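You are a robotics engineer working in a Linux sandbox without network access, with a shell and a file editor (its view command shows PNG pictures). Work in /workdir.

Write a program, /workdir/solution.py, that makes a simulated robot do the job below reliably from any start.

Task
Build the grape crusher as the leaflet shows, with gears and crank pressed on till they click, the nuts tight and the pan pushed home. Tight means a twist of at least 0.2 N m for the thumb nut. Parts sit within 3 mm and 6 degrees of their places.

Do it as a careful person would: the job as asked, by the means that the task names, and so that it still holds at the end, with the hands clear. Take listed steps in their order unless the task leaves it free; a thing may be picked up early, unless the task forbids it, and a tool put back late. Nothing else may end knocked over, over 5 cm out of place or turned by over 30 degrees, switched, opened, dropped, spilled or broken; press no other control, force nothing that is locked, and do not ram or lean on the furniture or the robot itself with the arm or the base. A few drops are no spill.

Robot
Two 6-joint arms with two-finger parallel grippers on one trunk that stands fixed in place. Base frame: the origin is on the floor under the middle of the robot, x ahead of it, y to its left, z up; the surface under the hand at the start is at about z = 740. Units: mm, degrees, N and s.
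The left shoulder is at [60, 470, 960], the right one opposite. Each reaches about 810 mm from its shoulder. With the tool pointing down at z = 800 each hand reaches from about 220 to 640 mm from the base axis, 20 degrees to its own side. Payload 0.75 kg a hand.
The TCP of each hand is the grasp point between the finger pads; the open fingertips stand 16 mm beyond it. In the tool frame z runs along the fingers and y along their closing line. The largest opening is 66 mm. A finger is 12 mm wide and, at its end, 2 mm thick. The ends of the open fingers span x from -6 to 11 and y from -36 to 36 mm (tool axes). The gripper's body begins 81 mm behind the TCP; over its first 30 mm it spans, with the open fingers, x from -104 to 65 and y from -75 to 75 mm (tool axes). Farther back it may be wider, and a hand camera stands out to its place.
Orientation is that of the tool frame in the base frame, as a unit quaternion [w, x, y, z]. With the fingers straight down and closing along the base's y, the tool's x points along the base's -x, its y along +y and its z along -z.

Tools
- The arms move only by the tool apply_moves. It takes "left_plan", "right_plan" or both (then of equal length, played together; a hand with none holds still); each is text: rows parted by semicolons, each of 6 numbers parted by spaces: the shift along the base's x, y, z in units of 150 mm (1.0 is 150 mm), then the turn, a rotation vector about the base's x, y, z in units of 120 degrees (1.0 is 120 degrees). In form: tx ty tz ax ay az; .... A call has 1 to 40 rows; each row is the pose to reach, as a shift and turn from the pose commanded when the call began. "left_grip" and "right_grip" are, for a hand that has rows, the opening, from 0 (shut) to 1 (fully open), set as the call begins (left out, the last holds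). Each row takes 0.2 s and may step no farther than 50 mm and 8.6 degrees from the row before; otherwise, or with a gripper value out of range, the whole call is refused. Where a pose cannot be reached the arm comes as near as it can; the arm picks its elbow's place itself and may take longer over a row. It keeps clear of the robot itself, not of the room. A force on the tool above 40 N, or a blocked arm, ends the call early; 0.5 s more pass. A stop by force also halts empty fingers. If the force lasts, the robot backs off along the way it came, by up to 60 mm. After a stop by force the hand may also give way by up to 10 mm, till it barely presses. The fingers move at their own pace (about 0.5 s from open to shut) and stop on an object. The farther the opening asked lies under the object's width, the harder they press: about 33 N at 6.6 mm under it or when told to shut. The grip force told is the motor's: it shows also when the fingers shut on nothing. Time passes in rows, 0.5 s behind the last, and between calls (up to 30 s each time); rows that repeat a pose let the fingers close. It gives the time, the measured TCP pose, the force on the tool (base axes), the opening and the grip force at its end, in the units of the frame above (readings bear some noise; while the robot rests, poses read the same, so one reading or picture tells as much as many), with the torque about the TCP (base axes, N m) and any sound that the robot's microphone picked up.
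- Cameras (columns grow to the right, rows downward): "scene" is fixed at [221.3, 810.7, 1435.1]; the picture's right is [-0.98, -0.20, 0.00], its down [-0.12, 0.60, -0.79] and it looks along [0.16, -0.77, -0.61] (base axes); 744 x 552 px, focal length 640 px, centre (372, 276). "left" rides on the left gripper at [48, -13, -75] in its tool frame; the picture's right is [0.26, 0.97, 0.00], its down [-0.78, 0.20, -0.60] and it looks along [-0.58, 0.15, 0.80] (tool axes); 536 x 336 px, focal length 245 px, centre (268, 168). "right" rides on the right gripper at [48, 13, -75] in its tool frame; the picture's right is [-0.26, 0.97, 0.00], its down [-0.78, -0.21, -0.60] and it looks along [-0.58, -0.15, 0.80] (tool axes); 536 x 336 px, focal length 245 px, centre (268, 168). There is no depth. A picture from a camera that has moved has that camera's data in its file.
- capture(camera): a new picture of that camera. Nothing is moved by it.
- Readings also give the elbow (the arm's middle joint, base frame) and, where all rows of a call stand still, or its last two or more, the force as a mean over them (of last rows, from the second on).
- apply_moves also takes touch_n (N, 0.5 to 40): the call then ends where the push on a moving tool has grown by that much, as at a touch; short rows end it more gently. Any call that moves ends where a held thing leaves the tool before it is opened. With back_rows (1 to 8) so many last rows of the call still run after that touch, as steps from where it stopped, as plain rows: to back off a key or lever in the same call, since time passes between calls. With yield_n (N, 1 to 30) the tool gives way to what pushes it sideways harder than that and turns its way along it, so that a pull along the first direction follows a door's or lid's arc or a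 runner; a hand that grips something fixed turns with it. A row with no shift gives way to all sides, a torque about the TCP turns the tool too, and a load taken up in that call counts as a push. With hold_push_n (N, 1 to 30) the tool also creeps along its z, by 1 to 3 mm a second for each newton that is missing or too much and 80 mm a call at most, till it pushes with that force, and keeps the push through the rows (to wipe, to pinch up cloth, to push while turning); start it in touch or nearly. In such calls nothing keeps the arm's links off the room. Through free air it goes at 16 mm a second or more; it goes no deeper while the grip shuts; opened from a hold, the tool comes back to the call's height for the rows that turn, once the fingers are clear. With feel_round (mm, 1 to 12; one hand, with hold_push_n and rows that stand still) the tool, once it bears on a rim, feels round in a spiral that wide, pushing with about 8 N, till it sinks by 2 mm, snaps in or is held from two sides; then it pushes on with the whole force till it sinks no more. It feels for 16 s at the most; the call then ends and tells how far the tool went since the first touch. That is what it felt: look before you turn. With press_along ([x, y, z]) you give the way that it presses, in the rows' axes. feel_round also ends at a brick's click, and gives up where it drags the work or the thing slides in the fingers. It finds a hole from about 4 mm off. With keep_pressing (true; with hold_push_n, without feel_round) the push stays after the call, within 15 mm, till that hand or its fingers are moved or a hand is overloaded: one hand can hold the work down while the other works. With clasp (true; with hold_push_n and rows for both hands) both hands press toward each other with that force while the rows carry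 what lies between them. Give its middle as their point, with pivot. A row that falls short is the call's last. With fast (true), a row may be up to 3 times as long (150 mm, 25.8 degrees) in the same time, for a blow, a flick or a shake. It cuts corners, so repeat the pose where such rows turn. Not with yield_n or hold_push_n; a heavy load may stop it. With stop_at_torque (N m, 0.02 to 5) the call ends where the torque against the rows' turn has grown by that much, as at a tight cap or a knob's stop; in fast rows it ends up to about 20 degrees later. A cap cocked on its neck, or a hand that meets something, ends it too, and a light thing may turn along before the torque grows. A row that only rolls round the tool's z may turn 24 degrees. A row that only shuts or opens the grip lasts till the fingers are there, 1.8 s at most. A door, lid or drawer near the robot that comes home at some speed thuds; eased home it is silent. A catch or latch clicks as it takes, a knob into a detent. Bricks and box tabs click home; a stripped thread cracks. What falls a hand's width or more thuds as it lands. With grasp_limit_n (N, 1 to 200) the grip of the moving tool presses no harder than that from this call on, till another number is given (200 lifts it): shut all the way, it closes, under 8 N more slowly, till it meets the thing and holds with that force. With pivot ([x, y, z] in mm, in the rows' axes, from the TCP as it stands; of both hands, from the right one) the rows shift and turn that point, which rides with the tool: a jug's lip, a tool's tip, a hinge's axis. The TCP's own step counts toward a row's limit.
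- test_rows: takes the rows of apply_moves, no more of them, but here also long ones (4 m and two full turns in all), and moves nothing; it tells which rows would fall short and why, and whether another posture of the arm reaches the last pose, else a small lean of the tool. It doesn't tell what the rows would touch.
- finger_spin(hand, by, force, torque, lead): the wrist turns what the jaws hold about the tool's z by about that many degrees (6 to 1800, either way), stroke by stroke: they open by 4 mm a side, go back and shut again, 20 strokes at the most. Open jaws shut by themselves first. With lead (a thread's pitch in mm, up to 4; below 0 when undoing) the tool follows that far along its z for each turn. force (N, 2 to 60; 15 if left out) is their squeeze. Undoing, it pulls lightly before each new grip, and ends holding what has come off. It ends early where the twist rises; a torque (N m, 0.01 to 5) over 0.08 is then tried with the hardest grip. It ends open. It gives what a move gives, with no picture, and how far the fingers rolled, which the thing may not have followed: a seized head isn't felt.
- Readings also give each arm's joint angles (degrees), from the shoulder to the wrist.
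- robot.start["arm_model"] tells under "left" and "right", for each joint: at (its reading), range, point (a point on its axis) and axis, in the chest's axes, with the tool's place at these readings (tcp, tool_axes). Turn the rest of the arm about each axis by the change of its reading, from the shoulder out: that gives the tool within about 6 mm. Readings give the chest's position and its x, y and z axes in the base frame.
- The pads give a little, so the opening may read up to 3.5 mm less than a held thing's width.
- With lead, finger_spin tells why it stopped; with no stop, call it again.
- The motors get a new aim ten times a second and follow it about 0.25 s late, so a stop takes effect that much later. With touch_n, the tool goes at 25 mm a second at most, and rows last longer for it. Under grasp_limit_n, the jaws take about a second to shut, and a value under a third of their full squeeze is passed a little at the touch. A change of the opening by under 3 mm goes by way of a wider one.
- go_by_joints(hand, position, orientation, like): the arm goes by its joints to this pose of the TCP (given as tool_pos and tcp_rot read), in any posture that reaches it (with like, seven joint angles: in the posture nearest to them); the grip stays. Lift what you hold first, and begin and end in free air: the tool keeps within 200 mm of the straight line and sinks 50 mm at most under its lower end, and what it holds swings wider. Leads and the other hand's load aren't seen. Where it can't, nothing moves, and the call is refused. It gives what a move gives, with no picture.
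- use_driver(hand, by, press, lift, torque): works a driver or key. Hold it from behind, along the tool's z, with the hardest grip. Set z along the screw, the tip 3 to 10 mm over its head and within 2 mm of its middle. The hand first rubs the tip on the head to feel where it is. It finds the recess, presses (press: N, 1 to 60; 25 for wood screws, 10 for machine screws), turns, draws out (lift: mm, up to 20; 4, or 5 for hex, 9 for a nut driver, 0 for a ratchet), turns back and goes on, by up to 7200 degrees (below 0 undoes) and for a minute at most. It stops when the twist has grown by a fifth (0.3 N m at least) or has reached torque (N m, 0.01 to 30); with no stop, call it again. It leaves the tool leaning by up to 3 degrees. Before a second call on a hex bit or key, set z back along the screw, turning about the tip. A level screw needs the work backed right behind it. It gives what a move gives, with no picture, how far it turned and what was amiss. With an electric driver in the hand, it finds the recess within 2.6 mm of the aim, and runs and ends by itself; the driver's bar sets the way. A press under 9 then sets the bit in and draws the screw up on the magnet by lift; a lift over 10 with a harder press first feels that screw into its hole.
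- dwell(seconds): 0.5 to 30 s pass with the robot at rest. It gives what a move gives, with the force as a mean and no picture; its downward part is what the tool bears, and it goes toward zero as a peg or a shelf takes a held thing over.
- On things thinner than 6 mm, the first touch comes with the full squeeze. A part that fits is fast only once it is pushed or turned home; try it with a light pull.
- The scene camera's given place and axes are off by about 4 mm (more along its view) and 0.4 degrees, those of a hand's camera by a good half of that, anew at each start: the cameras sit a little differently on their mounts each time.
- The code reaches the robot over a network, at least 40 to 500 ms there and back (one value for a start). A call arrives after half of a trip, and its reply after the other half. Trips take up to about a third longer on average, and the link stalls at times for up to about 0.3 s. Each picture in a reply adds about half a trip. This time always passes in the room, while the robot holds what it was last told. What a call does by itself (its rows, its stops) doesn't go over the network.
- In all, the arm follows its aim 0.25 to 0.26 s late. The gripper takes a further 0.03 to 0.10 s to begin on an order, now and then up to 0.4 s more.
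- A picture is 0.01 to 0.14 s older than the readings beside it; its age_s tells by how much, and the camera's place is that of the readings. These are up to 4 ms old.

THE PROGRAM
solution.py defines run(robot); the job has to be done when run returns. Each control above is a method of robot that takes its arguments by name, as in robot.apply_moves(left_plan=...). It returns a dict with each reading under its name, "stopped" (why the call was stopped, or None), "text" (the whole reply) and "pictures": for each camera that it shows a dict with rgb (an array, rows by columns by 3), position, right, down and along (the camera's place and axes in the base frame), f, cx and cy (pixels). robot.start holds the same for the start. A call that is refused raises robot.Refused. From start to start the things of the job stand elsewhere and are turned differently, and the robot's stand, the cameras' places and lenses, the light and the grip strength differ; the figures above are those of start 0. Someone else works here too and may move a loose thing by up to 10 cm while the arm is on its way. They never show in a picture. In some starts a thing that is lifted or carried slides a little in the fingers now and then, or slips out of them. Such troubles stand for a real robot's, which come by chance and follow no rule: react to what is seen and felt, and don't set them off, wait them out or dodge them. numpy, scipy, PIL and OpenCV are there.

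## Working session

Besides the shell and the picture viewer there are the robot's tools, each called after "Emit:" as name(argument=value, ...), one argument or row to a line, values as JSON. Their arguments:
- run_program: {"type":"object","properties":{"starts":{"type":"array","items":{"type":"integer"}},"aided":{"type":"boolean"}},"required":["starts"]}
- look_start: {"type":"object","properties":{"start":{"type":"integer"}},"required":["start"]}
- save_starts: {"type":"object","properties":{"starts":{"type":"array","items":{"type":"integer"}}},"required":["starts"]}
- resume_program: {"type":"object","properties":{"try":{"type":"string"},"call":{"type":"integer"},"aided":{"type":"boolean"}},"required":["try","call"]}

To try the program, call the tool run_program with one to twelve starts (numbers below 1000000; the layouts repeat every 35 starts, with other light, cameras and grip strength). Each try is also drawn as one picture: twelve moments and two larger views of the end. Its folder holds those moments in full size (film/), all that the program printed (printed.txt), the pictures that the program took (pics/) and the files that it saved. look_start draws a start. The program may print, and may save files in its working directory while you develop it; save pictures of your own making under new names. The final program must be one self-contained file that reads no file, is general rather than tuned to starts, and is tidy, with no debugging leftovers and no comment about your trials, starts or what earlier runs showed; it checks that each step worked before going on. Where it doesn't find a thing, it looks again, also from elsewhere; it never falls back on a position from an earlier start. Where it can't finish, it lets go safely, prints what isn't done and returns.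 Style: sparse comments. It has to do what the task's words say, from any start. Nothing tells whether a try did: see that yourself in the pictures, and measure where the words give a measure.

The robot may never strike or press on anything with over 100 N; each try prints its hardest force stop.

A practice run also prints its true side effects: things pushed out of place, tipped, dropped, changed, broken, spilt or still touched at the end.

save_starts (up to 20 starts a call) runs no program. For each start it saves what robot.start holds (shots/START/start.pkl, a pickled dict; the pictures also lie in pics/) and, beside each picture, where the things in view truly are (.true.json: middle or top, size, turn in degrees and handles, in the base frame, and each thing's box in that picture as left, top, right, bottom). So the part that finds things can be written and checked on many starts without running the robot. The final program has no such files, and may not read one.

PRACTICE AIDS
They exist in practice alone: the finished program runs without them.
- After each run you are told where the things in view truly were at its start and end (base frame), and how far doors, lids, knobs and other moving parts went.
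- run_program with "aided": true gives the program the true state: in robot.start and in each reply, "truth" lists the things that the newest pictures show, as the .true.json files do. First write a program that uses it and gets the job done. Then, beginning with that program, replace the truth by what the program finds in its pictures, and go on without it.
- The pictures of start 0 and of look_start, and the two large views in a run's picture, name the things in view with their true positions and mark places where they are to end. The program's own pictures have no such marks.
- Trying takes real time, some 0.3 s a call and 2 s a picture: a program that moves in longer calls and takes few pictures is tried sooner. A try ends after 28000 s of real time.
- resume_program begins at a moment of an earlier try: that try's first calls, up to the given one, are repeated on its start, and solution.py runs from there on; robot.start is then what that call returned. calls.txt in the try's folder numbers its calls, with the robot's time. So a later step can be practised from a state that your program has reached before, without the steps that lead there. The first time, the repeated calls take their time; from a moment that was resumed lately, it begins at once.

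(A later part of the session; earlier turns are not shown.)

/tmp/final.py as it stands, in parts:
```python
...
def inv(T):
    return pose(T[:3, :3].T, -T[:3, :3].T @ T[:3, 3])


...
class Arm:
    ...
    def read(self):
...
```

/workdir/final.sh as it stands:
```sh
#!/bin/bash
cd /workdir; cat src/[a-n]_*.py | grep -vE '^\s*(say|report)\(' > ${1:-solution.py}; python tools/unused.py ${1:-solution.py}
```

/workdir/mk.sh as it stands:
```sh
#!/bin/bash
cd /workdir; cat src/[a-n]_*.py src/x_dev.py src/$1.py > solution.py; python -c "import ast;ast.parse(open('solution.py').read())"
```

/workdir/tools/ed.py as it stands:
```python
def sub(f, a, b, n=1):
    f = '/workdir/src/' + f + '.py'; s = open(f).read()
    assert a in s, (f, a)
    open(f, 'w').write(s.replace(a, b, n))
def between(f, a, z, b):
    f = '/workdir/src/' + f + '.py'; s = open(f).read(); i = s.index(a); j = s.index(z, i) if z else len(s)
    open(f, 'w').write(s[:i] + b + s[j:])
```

```bash
cd /workdir && grep -n "doubt" src/[a-n]_*.py src/x_dev.py; sed -n 188,200p src/d_view.py; cat src/x_dev.py
```

```text
src/d_view.py:195:    """A shape's pose fitted to the edges in some views, from a guess with covariance doubt."""
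src/d_view.py:197:    def __init__(self, shape, views, T, doubt, sigmas=(3, 2, 1.4, 1, 0.8, 0.8), others=(), near=False, prior=None, slack=spread(0.12, 0.3)):
src/d_view.py:199:        loose, own = np.linalg.inv(doubt), slack
src/d_view.py:213:        self.T, self.doubt = T, np.linalg.inv(self.info + loose)
src/e_calib.py:108:def locate(view, shape, T, doubt, others=(), slack=spread(0.12, 0.3)):
src/e_calib.py:113:    wide = math.sqrt(np.linalg.eigvalsh(across @ doubt @ across.T)[-1]) * view.f / norm(to)
src/e_calib.py:114:    roll = math.sqrt(unit(to) @ doubt[:3, :3] @ unit(to))
src/e_calib.py:116:        return Fit(shape, [view], T, doubt, others=others, slack=slack)
src/e_calib.py:125:    fits = [Fit(shape, [view], U, doubt, (6, 5, 4, 3, 2.4, 2, 1.4, 1, 0.8), others, prior=T, slack=slack) for _, U in guesses[:3]]
src/e_calib.py:131:    T, doubt = cal.expect(view, 'fingers')
src/e_calib.py:136:    fit = Fit(pair, [view], T, doubt, (10, 8, 6, 5, 4, 3, 2, 1.4, 1, 0.8, 0.8, 0.8), slack=spread(0.15, [0.2, 0.2, 0.9], view.T[:3, :3]))
src/g_room.py:177:                T, doubt = self.cal.expect(view, thing.kind)
src/g_room.py:182:                    fit = locate(view, thing.shape, T, doubt, others, slack)
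src/g_room.py:184:                        wide = locate(view, thing.shape, T, doubt + spread([0, 0, 3], [15, 15, 0]), others, slack)
src/h_find.py:130:        others, T, doubt = self.around(self.leaflet), self.frame.T @ at(198, 0, 0), spread([0.3, 0.3, 3], [20, 30, 2])
src/h_find.py:132:        guesses = [locate(v, LEAFLET, T @ pose(rot(Z, a)), doubt, others).T for v in views for a in (-5, 0, 5)]
src/h_find.py:133:        fit = max((Fit(LEAFLET, views, U, doubt, (5, 4, 3, 2, 1.4, 1), others) for U in guesses), key=lambda f: f.support)
src/i_loose.py:155:        """Adds the missing parts that these views show; a doubtful one gets a closer look."""
src/k_hand.py:9:def pivoted(doubt, lever):
src/k_hand.py:13:    return B @ doubt @ B.T
src/k_hand.py:41:    def refit(self, thing, view, doubt=1.5):
src/k_hand.py:43:        fit = locate(view, thing.shape, thing.T, spread(doubt, doubt), self.around(thing))
src/k_hand.py:132:        doubt, sigmas = pivoted(spread([2, 5, 2], [2.5, 0.4, 2.5], R), T[:3, 3] - pad), (5, 4, 3, 2, 1.4, 1, 0.8, 0.8)
src/k_hand.py:133:        kept = Fit(thing.shape, [view], T, doubt * play ** 2, sigmas[2:], others, True)
src/k_hand.py:134:        fits = [(kept.support + 0.04, kept)] + [(f.support, f) for f in [Fit(thing.shape, [view], T, doubt, sigmas, others, True)]]
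src/k_hand.py:138:            fits += [(f.support - 0.05, f) for f in (Fit(thing.shape, [view], U, doubt, sigmas, others, True) for U in guesses[:4])]
src/l_fit.py:21:        T, doubt = self.cal.expect(view, 'frame')
src/l_fit.py:22:        doubt = doubt + pivoted(spread(0.25, 0.8), T[:3, 3] - put(T, 110 * Z))
src/l_fit.py:23:        fit = locate(view, FRAME, T, doubt, self.around(self.frame) + list(hidden))
src/l_fit.py:90:        """Whether a part is seen in its place. A doubtful sight is checked from elsewhere; a part that is gone counts as lost."""
        sights = [Sight(v, shape, T, o, near) for v, o in zip(views, before)]
        score = sum(s.scores(T, uv, blur) * s.share for s, uv in zip(sights, pixels)) / (sum(s.share for s in sights) + 0.1)
        found.append((score.max(), shifted(T, shifts[score.argmax()])))
    return [T for _, T in sorted(found, key=lambda f: -f[0])]


class Fit:
    """A shape's pose fitted to the edges in some views, from a guess with covariance doubt."""

    def __init__(self, shape, views, T, doubt, sigmas=(3, 2, 1.4, 1, 0.8, 0.8), others=(), near=False, prior=None, slack=spread(0.12, 0.3)):
        prior = T if prior is None else prior
        loose, own = np.linalg.inv(doubt), slack
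        offsets = np.zeros((len(views), 6))

import pickle, time as _time
_LOG = open('log.txt', 'w')
def say(*a):
    _LOG.write(' '.join(np.array2string(np.asarray(x), precision=2, suppress_small=True) if isinstance(x, np.ndarray) else '%.2f' % x if isinstance(x, float) else str(x) for x in a) + '\n'); _LOG.flush()
_N = [0]
TRUTH = {}
_snap, _call = Bench.view_of, Link.call
def _view_of(self, arm, picture):
    v = _snap(self, arm, picture); v.n = _N[0]; _N[0] += 1
    pickle.dump(dict(pic={k: picture[k] for k in ('position', 'right', 'down', 'along', 'f', 'cx', 'cy')}, rgb=cv2.imencode('.png', v.rgb[..., ::-1])[1], hand=arm.h, q=arm.q, width=arm.width, x=self.cal.x.copy(), base=dict(self.cal.base),
        things=[(t.kind, t.state, t.T) for t in self.things], hold=(arm.held.kind, arm.hold) if arm.held else None, time=self.link.last['time'], truth=self.link.truth), open('v%03d.pkl' % v.n, 'wb'))
    say('  view', v.n, arm.h, 't', float(self.link.last['time']), 'call', self.link.n)
    return v
Bench.view_of = _view_of
Link.n, Link.truth = 0, None
Arm.force = property(lambda s: np.array(s.link.last[s.h + '_force']))
def _linkcall(self, name, **k):
    r = _call(self, name, **k); self.n += 1
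    if 'truth' in r: self.truth = r['truth']
    if r.get('stopped'): say('  STOP', name, r['stopped'][:150])
    for line in r['text'].split('\n'):
        if 'out of reach' in line or line.startswith('heard'): say('  TEXT', self.n, line[:250])
    return r
Link.call = _linkcall
_add = Calibration.add
def _caladd(self, view, name, fit):
    T = self.expect(view, name)[0]; _add(self, view, name, fit)
    say('    cal', name, 'sup', float(fit.support), 'size', int(fit.size), 'strain', float(fit.strain), gap(fit.T, T))
Calibration.add = _caladd

def _trace(cls, name, show=None):
    f = getattr(cls, name)
    def g(self, *a, **k):
        t0 = _time.time()
        try: r = f(self, *a, **k)
        except Trouble as e:
            say('  !', name, e); raise
        if show: say(' ', name, *show(self, r, *a), '(%.1fs cpu-wall)' % (_time.time() - t0) if _time.time() - t0 > 3 and name == 'best_plan' else '')
        return r
    setattr(cls, name, g)
def _leg(g): return '%s:%s/w%d/l%d' % (g.station.role, g.arm.h[0], g.width, angle(g.T[:3, 2], -Z)) + '/tw%d' % norm(g.station.twist) * bool(g.station.twist.any())
_trace(Planner, 'best_plan', lambda s, r, t, *a: (t.kind, t.state, t.T[:3, 3], float(r[1]), [(_leg(a), _leg(b)) for a, b in r[0] or []]))
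_trace(Seeker, 'inspect', lambda s, r, k, T, *a: (k, T[:3, 3], '->', *((r.kind, r.T[:3, 3], r.T[2, :3], float(r.merit), float(r.support), 'clue', float(r.clue)) if r else ())))
_trace(Handler, 'close_on', lambda s, r, arm, t, P, G, w: (t.kind, 'width', arm.width, 'of', w, 'miss', gap(arm.T, P @ G)[3:]))

_see = Handler.see_hold
def _see_hold(self, arm, view, *a):
    H = arm.hold
    fit = _see(self, arm, view, *a)
    if not fit: say('  ! see_hold fails, width', arm.width); return fit
    say('    hold', arm.held.kind, 'sup', float(fit.support), 'size', int(fit.size), 'change', gap(arm.hold, H), 'width', arm.width) if fit.support < 0.55 or np.abs(gap(arm.hold, H)).max() > 2 else 0; return fit
Handler.see_hold = _see_hold
_fin = Fitter.frame_in
def _frame_in(self, view, *a):
    F = _fin(self, view, *a); say('    frame', gap(F, self.frame.T)) if np.abs(gap(F, self.frame.T)).max() > 1.5 or np.abs(gap(F, self.frame.T)).max() < 1e-6 else 0; return F
Fitter.frame_in = _frame_in
for _n in ('set_down', 'regain', 'hand_over'): _trace(Handler, _n, lambda s, r, *a: ('done t', float(s.link.last['time'])))
def checkpoint(b, name):
    say('== checkpoint', name, 'call', b.link.n, 't', float(b.link.last['time']))
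    st = dict(prior=b.cal.prior, cal=(b.cal.x, b.cal.cov, b.cal.seen, b.cal.base), wood=b.wood, wall=b.wall, n=b.link.n,
              things=[{k: v for k, v in t.__dict__.items() if k not in ('cal', 'shape')} for t in b.things],
              arms={h: {k: (b.things.index(v) if k == 'held' and v else v) for k, v in a.__dict__.items() if k not in ('cal', 'link', 'dice')} for h, a in b.arms.items()})
    pickle.dump(st, open('ck_%s.pkl' % name, 'wb'))
    pickle.dump(st['cal'], open('cal.pkl', 'wb'))
def restore(b, st):
    b.cal.x, b.cal.cov, b.cal.seen, b.cal.base = st['cal']; b.wood, b.wall, b.views = st['wood'], st['wall'], []
    b.cal.prior = st.get('prior', b.cal.prior)
    for d in st['things']:
        t = b.add(d['kind'], {**SHAPES, **FIXTURES, 'leaflet': LEAFLET}[d['kind']], d['local']); t.__dict__.update(d)
    b.frame = [t for t in b.things if t.kind == 'frame'][0]
    for h, d in st['arms'].items():
        b.arms[h].__dict__.update(d)
        b.arms[h].inside = b.arms[h].bound = None
        if d['held'] is not None: b.arms[h].held = b.things[d['held']]
        b.arms[h].read()
    b.link.n, b.stocked = st['n'], True
    b.models = {h: type('V', (View,), {})(dict(rgb=np.zeros((336, 536, 3), np.uint8), f=245., cx=268., cy=168., position=np.zeros(3), right=X, down=Y, along=Z)) for h in SIDE}
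#--
_MOVES = open('moves.pkl', 'wb')
_send = Arm.send
def _armsend(self, aims, grip=None, free=True, **k):
    q0, a0, band = self.q.copy(), self.aim.copy(), self.band(self.q)
    r = _send(self, aims, grip, free, **k)
    pickle.dump(dict(h=self.h, q0=q0, a0=a0, q=self.q, aim=self.aim, aims=aims, F=self.force, M=self.torque, free=free, k=k, stop=r, held=self.held and self.held.kind, band=band, n=self.link.n, width=self.width), _MOVES); _MOVES.flush()
    return r
Arm.send = _armsend
def truth(*a):
    try: return _truth(*a)
    except Exception: return 'T?'
def _truth(b, name, place=None):
    held = [a.T[:3, 3] for a in b.arms.values() if a.held]
    near = put(b.frame.T, place) if place is not None else held[0] if held else b.frame.T[:3, 3]
    T = [t for t in b.link.truth or [] if name.split()[-1] in t['name'] and 'board' not in t['name'] and norm(np.array(t['centre']) - near) < 70]
    fr = [t for t in b.link.truth or [] if 'frame' in t['name']]
    if fr: TRUTH['frame'] = np.array(fr[0]['centre']) + [13, 0, -71]
    t = min(T, key=lambda t: norm(np.array(t['centre']) - near), default=None)
    return 'T%s y%d t%d' % (np.round(t['centre'] - TRUTH.get('frame', b.frame.T[:3, 3])).astype(int).tolist(), t['yaw'], t.get('tilt')) if t else ''
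def resumed(robot):
    import base64
    b = Builder(robot); restore(b, pickle.loads(base64.b64decode(STATE))); return b
```

```bash
cd /workdir && python - <<'E'
exec(open('/workdir/tools/ed.py').read())
sub('d_view',"self.T, self.doubt = T, np.linalg.inv(self.info + loose)","self.T = T")
E
grep -n "\.doubt" src/*.py tools/*.py | head; ./final.sh /tmp/final.py; python -m py_compile /tmp/final.py && ./mk.sh t8; echo "LIMIT=4200; TRIES=8" >> solution.py; python -c "import solution"; cat src/m_build.py
```

```text
unused def run
2519 lines; longest 181


# ---------------------------------------------------------------- screwing

AXIS, NUT = 100.6, 135.8
HOME_X = {'pan': -6, 'crank': -80.3, **dict.fromkeys(GEARS, -65.7)}


def round_nut(centre, azimuth, tilt, roll):
    R = leaning(azimuth, tilt, roll)
    return pose(R, centre + 2.5 * Z + 4 * R[:, 2] - R @ TIP)


class Screwer(Fitter):
    """Turns a nut down its stud in strokes of the whole hand about the stud."""

    def stroke(self, nut):
        """The arm, the azimuths, the tilt and the roll of the best clockwise stroke round a nut.

        The nut has eight flats, and the fingers square it up to the nearest one as they shut."""
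        centre, others, options = put(self.frame.T, [*nut.local[:2, 3], NUT]), self.around(nut), []
        azimuths = np.arange(360, -360, -7.5)
        for arm, tilt, roll in itertools.product(self.arms.values(), range(0, 69, 4), (0, 180)):
            T = np.array([round_nut(centre, a, tilt, roll) for a in azimuths[:48]])
            q, high = (self.cal.roughly(arm.h, at(0, 0, z) @ T) for z in (0, 10))
            cost = np.maximum(strain(q), strain(high)) + 2 * np.maximum(1 - (q[:, 4] - 10) / 30, 0) ** 2
            room = np.array([self.room(arm.h, U, 37, others, 6) if c < 4.5 else 0 for U, c in zip(T, cost)])
            q, cost, room = np.tile(q, (2, 1)), np.tile(cost + self.distaste(arm.h, T), 2), np.tile(room, 2)
            for first, steps in itertools.product(range(48), (4, 5, 11, 17, 23, 29)):
                span = slice(first, first + steps + 1)
                swing = np.abs(np.diff(q[span], axis=0)).max()
                if room[span].min() > 1.5 and swing < 28:
                    price = (8 + steps) / (steps + 1 if steps > 4 else 3) + 0.25 * cost[span].max() + 0.06 * (6 - room[span].min()) + (swing / 30) ** 2
                    options.append((price, arm, azimuths[span], tilt, roll))
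        for _, arm, turns, tilt, roll in sorted(options, key=lambda o: o[0]):
            T = round_nut(centre + 8 * Z, turns[len(turns) // 2], tilt, roll)
            if np.isfinite(strain(self.cal.roughly(arm.h, T @ at(0, 0, -STAND_OFF)))) and self.room(arm.h, T @ at(0, 0, -20), 37, others) > 1.5:
                return arm, turns, tilt, roll
        raise Trouble('no hand can turn a nut')

    def screw(self, nut):
        """Turns a nut till it takes a twist well over what is asked, or the fingers slide on it; a short stroke checks that."""
        arm, azimuths, tilt, roll = self.stroke(nut)
        say('    stroke', arm.h, azimuths[0], azimuths[-1], tilt, roll)
        middle, place, signs = len(azimuths) // 2, nut.local[:3, 3].copy(), 0

        def tool(azimuth):
            return round_nut(put(F, place), azimuth, tilt, roll)

        def arc(*turns):
            return [arm.joints(tool(a)) for a in turns]

        def azimuth_now():
            return min(np.linspace(azimuths[0], azimuths[-1], 200), key=lambda a: -np.trace(leaning(a, tilt, roll).T @ arm.T[:3, :3]))

        F = self.frame.T
        self.travel(arm, tool(azimuths[middle]) @ at(0, 0, -STAND_OFF), 37)
        F, arm.inside, now = self.frame_in(self.snap(arm)), arm.T[:3, 3], azimuths[middle]
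        arm.follow(arm.line(tool(now)))
        unseen, hard, idle = np.inf, False, 0
        while signs < (2 if place[2] < NUT + 2.5 else 5):
            if arm.follow(arc(now, *azimuths[azimuths > now][::-1]), first=[arm.q - arm.band(arm.q)[0]], grip=37):
                raise Trouble('the fingers met something beside a nut')
            if unseen > 350 or hard:
                view, idle, unseen = self.snap(arm, False), idle + 1, 0
                F, found = self.frame_in(view, [(nut.shape, nut.T)]), self.found_at(nut, [view], at(*place[:2], NUT - 2), Z, 12)
                place[2] = np.clip(place[2] - 1 if found is None else found[2, 3], NUT - 0.5, 146)
                if place[2] < nut.local[2, 3] - 1.2:
                    nut.local, idle = at(*place), 0
                if idle > 9:
                    raise Trouble('a nut does not get tight')
            arm.settle(tool(azimuths[0]), TIP, 1.2 if hard else 2.3, Z, 2, 9)
            low = hard or place[2] < NUT + 2
            if low:
                arm.grip(0)
            stop = arm.follow(arc(*azimuths[1:6 if hard else None]), force=-Z * (7 if place[2] > NUT + 4 else 2), first=[arm.aim] * 2 * (not low),
                              grip=0, free=False, stop_at_torque=0.25 if low else 0.4)
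            if not 15 < arm.width < 28:
                raise Trouble('the fingers did not close on a nut as they should')
            now = azimuth_now()
            say('    turn', float(place[2]), 'w', arm.width, 'by', float(azimuths[0] - now), 'tip', put(inv(F) @ arm.T, TIP) - place, arm.force, arm.torque, (stop or '')[30:55], truth(self, 'nut', place), 't', float(self.link.last['time']))
            hard = bool(stop) or arm.torque[2] > 0.28 or arm.width < 21.5
            signs = signs + 1 if hard else max(signs - 0.5, 0)
            unseen += azimuths[0] - now + 7
            if low or hard:
                arm.relax(37)
        if abs(now - azimuths[middle]) > 12:
            arm.follow(arc(*np.linspace(now, azimuths[middle], 2 + int(abs(now - azimuths[middle]) / 7.5))))
        self.draw_back(arm)
        say('    screwed')


# ---------------------------------------------------------------- the leaflet's steps

class Builder(Screwer):
    def built(self, *kinds):
        return [t for t in self.things if t.kind in kinds and t.state == 'built']

    def pick(self, kind, goals):
        """The part of a kind that is easiest to get to its goal; one that is held or already at the frame comes first."""
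        things = [t for t in self.things if t.kind == kind and t.state != 'built']
        things = [t for t in things if t.state == 'held' or t.anchor == 'frame'] or things
        if not things:
            raise Trouble('a %s is not found' % kind)
        if len(things) > 1:
            things.sort(key=lambda t: min(self.plan(t, goals)[1], 12) + norm(t.T[:3, 3] - goals[0].T[:3, 3]) / 300 + 4 * t.failures)
        things[0].failures += 1
        return things[0]

    def clear_way(self, zone, *kept):
        """Moves the loose parts out of a box in front of the frame."""
        zone = Shape([zone], 30), self.frame.T
        for thing in self.things:
            if thing.state != 'fixed' and (thing.state == 'held' or not thing.anchor) and thing not in kept and (thing.state == 'held' or apart(thing.shape, thing.T, *zone, 1) < 1):
                self.put_aside(thing, [zone])

    def press_home(self, thing, view, home, way, span, points):
        """Checks a part that has been let go, and pushes it on while it stands out."""
        for force in (4, 7, None):
            if self.in_place(thing, view, home, way, span):
                return
            out = (thing.local - home)[:3, 3] @ way
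            if not force or out < 1.5 or angle(thing.local[:3, 0] * np.sign(thing.local[0, 0]), X) > 15:
                raise Trouble('a %s does not sit right' % thing.kind)
            view = self.snap(self.poke(points, -way, out + 2, force, thing))

    def lower(self, kind, home, goals, entry, engaged, points, turn=1.3, lead=0):
        """Lowers a part from the height at which it could first touch, lets it go once it is engaged, and sees that it is down."""
        thing, view = self.pick(kind, goals), None
        if thing.state == 'held' or thing.anchor != 'frame' or thing.failures % 3 == 0:
            arm, local = self.offer(thing, goals)
            self.seat(arm, local, lead * Z, -Z, entry - local[2, 3], max(engaged - local[2, 3], 1.5), turn)
            view = self.leave_at(arm, min(home @ spins(kind), key=lambda T: norm(gap(T, local)[:3])))
        self.press_home(thing, view, home, Z, entry - home[2, 3], points)

    def put_pan(self):
        pan, home, handle = self.pick('pan', []), at(-6, 0, 31), [[-79.6, 0, 31]]
        if pan.anchor != 'frame' or pan.state == 'held' or pan.failures % 3 == 0:
            if pan.state != 'held':
                self.clear_way(box(-205, -56, -62, 62, 0, 80), pan)
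            arm, local = self.offer(pan, [self.goal(pose(rot(Y, 2), [-60, 0, 33.5]), -54 * X)], 16 * Z - 6 * X)
            self.seat(arm, local, 50 * X, X, 46, 4)
            arm.shift(arm.T[:3, 3] - 3 * Z, free=False)
            pan.way = self.frame.T[:3, :3] @ (-54 * X)
            self.let_go(arm, self.frame.T @ at(-60, 0, 31), 'frame')
        view = self.snap(self.poke(handle, X, -6 - pan.local[0, 3], 4, pan))
        pan.local = home
        self.press_home(pan, view, home, -X, 56, handle)

    def put_block(self, x, y):
        home = at(x, y, 96)
        goals = [self.goal(at(x, y, z), (131 - z) * Z, cost) for z, cost in ((98, 0), (107, 3), (113, 6), (117.8, 10))]
        self.lower('block', home, goals, 123.3, 118, [[x + dx, y + dy, 95] for dx in (-2, -5, -7.5) for dy in (0, 2.5, -2.5)], lead=-8)

    def put_roller(self, kind, y):
        goals = [self.goal(at(0, y, AXIS + d), (34 - d) * Z, d / 5) for d in (0, 3, 6, 9, 12)]
        self.lower(kind, at(0, y, AXIS), goals, 130, 105, [[0, y, AXIS + 19.6]])

    def put_bar(self, x):
        goals = [self.goal(pose(rot(Y, -r), [x, 0, 121]), 28 * Z, r / 2) for r in (0, 4, 8)]
        self.lower('bar', at(x, 0, 116.3), goals, 141.5, 130, [[x, y, 125.3] for y in (0, 15, -15)], 0.45)

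    def put_hopper(self):
        self.lower('hopper', at(0, 0, 125.3), [self.goal(at(0, 0, 129), 21 * Z)], 142, 135, [[0, y, 127] for y in (65, -65)], 0.45)

    def press_on(self, kind, goals, lead, depth):
        """Slides a gear or the crank on its shaft, turning it to and fro where teeth meet, and presses till it clicks."""
        if self.built(kind):
            return
        thing = self.pick(kind, [])
        arm, local = self.offer(thing, goals, -8 * X)
        clicks, turn = self.link.clicks, 0
        try:
            F = self.seat(arm, shifted(local, (7 - depth) * X), lead * X, X, 7, 3)
            point, ahead = put(arm.hold, lead * X), F[:3, 0]
            for turn in (0, 7, -7, 13, -13, 4, -4):
                T = F @ local @ pose(rot(X, turn)) @ inv(arm.hold)
                if turn:
                    arm.follow(arm.line(shifted(T, -ahead * (left + 2.5))), 10, free=False)
                left = arm.slide(T, point, ahead, 1.5)
                say('    slide', turn, float(left), arm.force, truth(self, thing.kind))
                if left < 5 or self.link.clicks > clicks:
                    break
            for force in ((5, 0, -1.2), (8, 0, -2), (8, -4, 0), (8, 4, -2), (11, 0, -3), (11, -3, 2)):
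                if self.link.clicks == clicks:
                    arm.push(F[:3, :3] @ force, point, ahead)
                    say('    push', force, gap(inv(F) @ arm.T @ arm.hold, local), arm.force, self.link.clicks - clicks)
        except Trouble:
            if self.link.clicks == clicks:
                raise
        arm.relax()
        self.cal.loosen('frame', 2, 1)
        if self.link.clicks == clicks:
            arm.worn = True
            raise Trouble('the %s does not click' % kind)
        local = local @ pose(rot(X, turn))
        found = self.found_at(thing, [self.leave_at(arm, local, 'built')], local, -X, depth)
        thing.local = local if found is None else pose(found[:3, :3], local[:3, 3])

    def put_gear(self, kind, y):
        phases = [15 - math.degrees(math.atan2(t.local[2, 1], t.local[1, 1])) for t in self.built(*GEARS)] or range(0, 30, 6)
        depth = 10 if y > 0 else 30.2
        self.press_on(kind, [self.goal(pose(rot(X, a), [-65.7, y, AXIS]), -(depth + 7) * X) for a in phases], 5, depth)

    def put_nut(self, x, y):
        nut = next((t for t in self.things if t.kind == 'nut' and t.anchor and t.state != 'held' and norm(t.local[:2, 3] - [x, y]) < 9), None)
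        if not nut:
            goals = [self.goal(at(x, y, 142.5), 16 * Z)]
            nut = self.pick('nut', goals)
            arm, local = self.offer(nut, goals)
            self.seat(arm, local, -8 * Z, -Z, 7.5, 2.5)
            self.leave_at(arm, at(x, y, 142))
        self.screw(nut)
        nut.state = 'built'

    def put_crank(self):
        goals = [self.goal(pose(rot(X, a), [-80.3, -21, AXIS]), -27 * X, (a / 60) ** 2) for a in range(-48, 49, 12)]
        self.press_on('crank', goals, 9, 19.4)

    def review(self):
        """Looks the crusher over, and pushes the pan home again if it has come forward."""
        views = []
        for _ in range(2):
            views.append(self.look_at(put(self.frame.T, [-60, 0, 70]), 260, None, views, [self.frame] + self.built(*SHAPES), 35))
        self.refresh(*views)
        for thing in self.built('pan', 'crank', *GEARS):
            found = self.found_at(thing, views, thing.local, -X, 20)
            if found is not None and found[0, 3] < HOME_X[thing.kind] - 2.5:
                self.poke([[-79.6, 0, 31]] if thing.kind == 'pan' else put(at(HOME_X[thing.kind], *thing.local[1:3, 3]), ring(0, -7 * X, 9, 6)),
                          X, HOME_X[thing.kind] - found[0, 3] + 2, 6, thing)
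                if thing.kind != 'pan' or found[0, 3] < HOME_X['pan'] - 6:
                    raise Trouble('the %s stands out' % thing.kind)

    def steps(self):
        steps = [('finding the parts', self.take_stock), ('pan', self.put_pan)]
        steps += [('block %d' % n, partial(self.put_block, *p)) for n, p in enumerate(itertools.product((50, -50), (21, -21)), 1)]
        steps += [(kind, partial(self.put_roller, kind, y)) for kind, y in zip(ROLLERS, (21, -21))]
        steps += [('bar %d' % n, partial(self.put_bar, x)) for n, x in enumerate((50, -50), 1)]
        steps += [(kind, partial(self.put_gear, kind, y)) for kind, y in zip(GEARS, (21, -21))]
        steps += [('hopper', self.put_hopper)] + [('nut %d' % n, partial(self.put_nut, *p)) for n, p in enumerate(STUDS, 1)]
        return steps + [('crank', self.put_crank), ('last check', self.review)]

    def attempt(self, step, tries=10):
        """Tries a step till it works, putting things right in between; returns why it did not work, if so."""
        for n in range(tries):
            try:
                if n:
                    self.regain()
                step()
                return None
            except Exception as trouble:
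                why = str(trouble) or repr(trouble)
                print('Trouble: %s.' % why)
                report(self, trouble)
        return why

    def withdraw(self):
        """Sets down what the hands still hold, and parks them."""
        for arm in self.arms.values():
            if arm.held:
                self.put_aside(arm.held)
        for arm in self.arms.values():
            self.park(arm)


def run(robot):
    builder = Builder(robot)
    steps = builder.steps()
    for n, (_, step) in enumerate(steps):
        why = builder.attempt(step)
        if why:
            print('Not done: %s (%s).' % (', '.join(name for name, _ in steps[n:]), why))
            break
    else:
        print('The crusher is built.')
    why = builder.attempt(builder.withdraw, 3)
    if why:
        print('The hands are not parked (%s).' % why)
```

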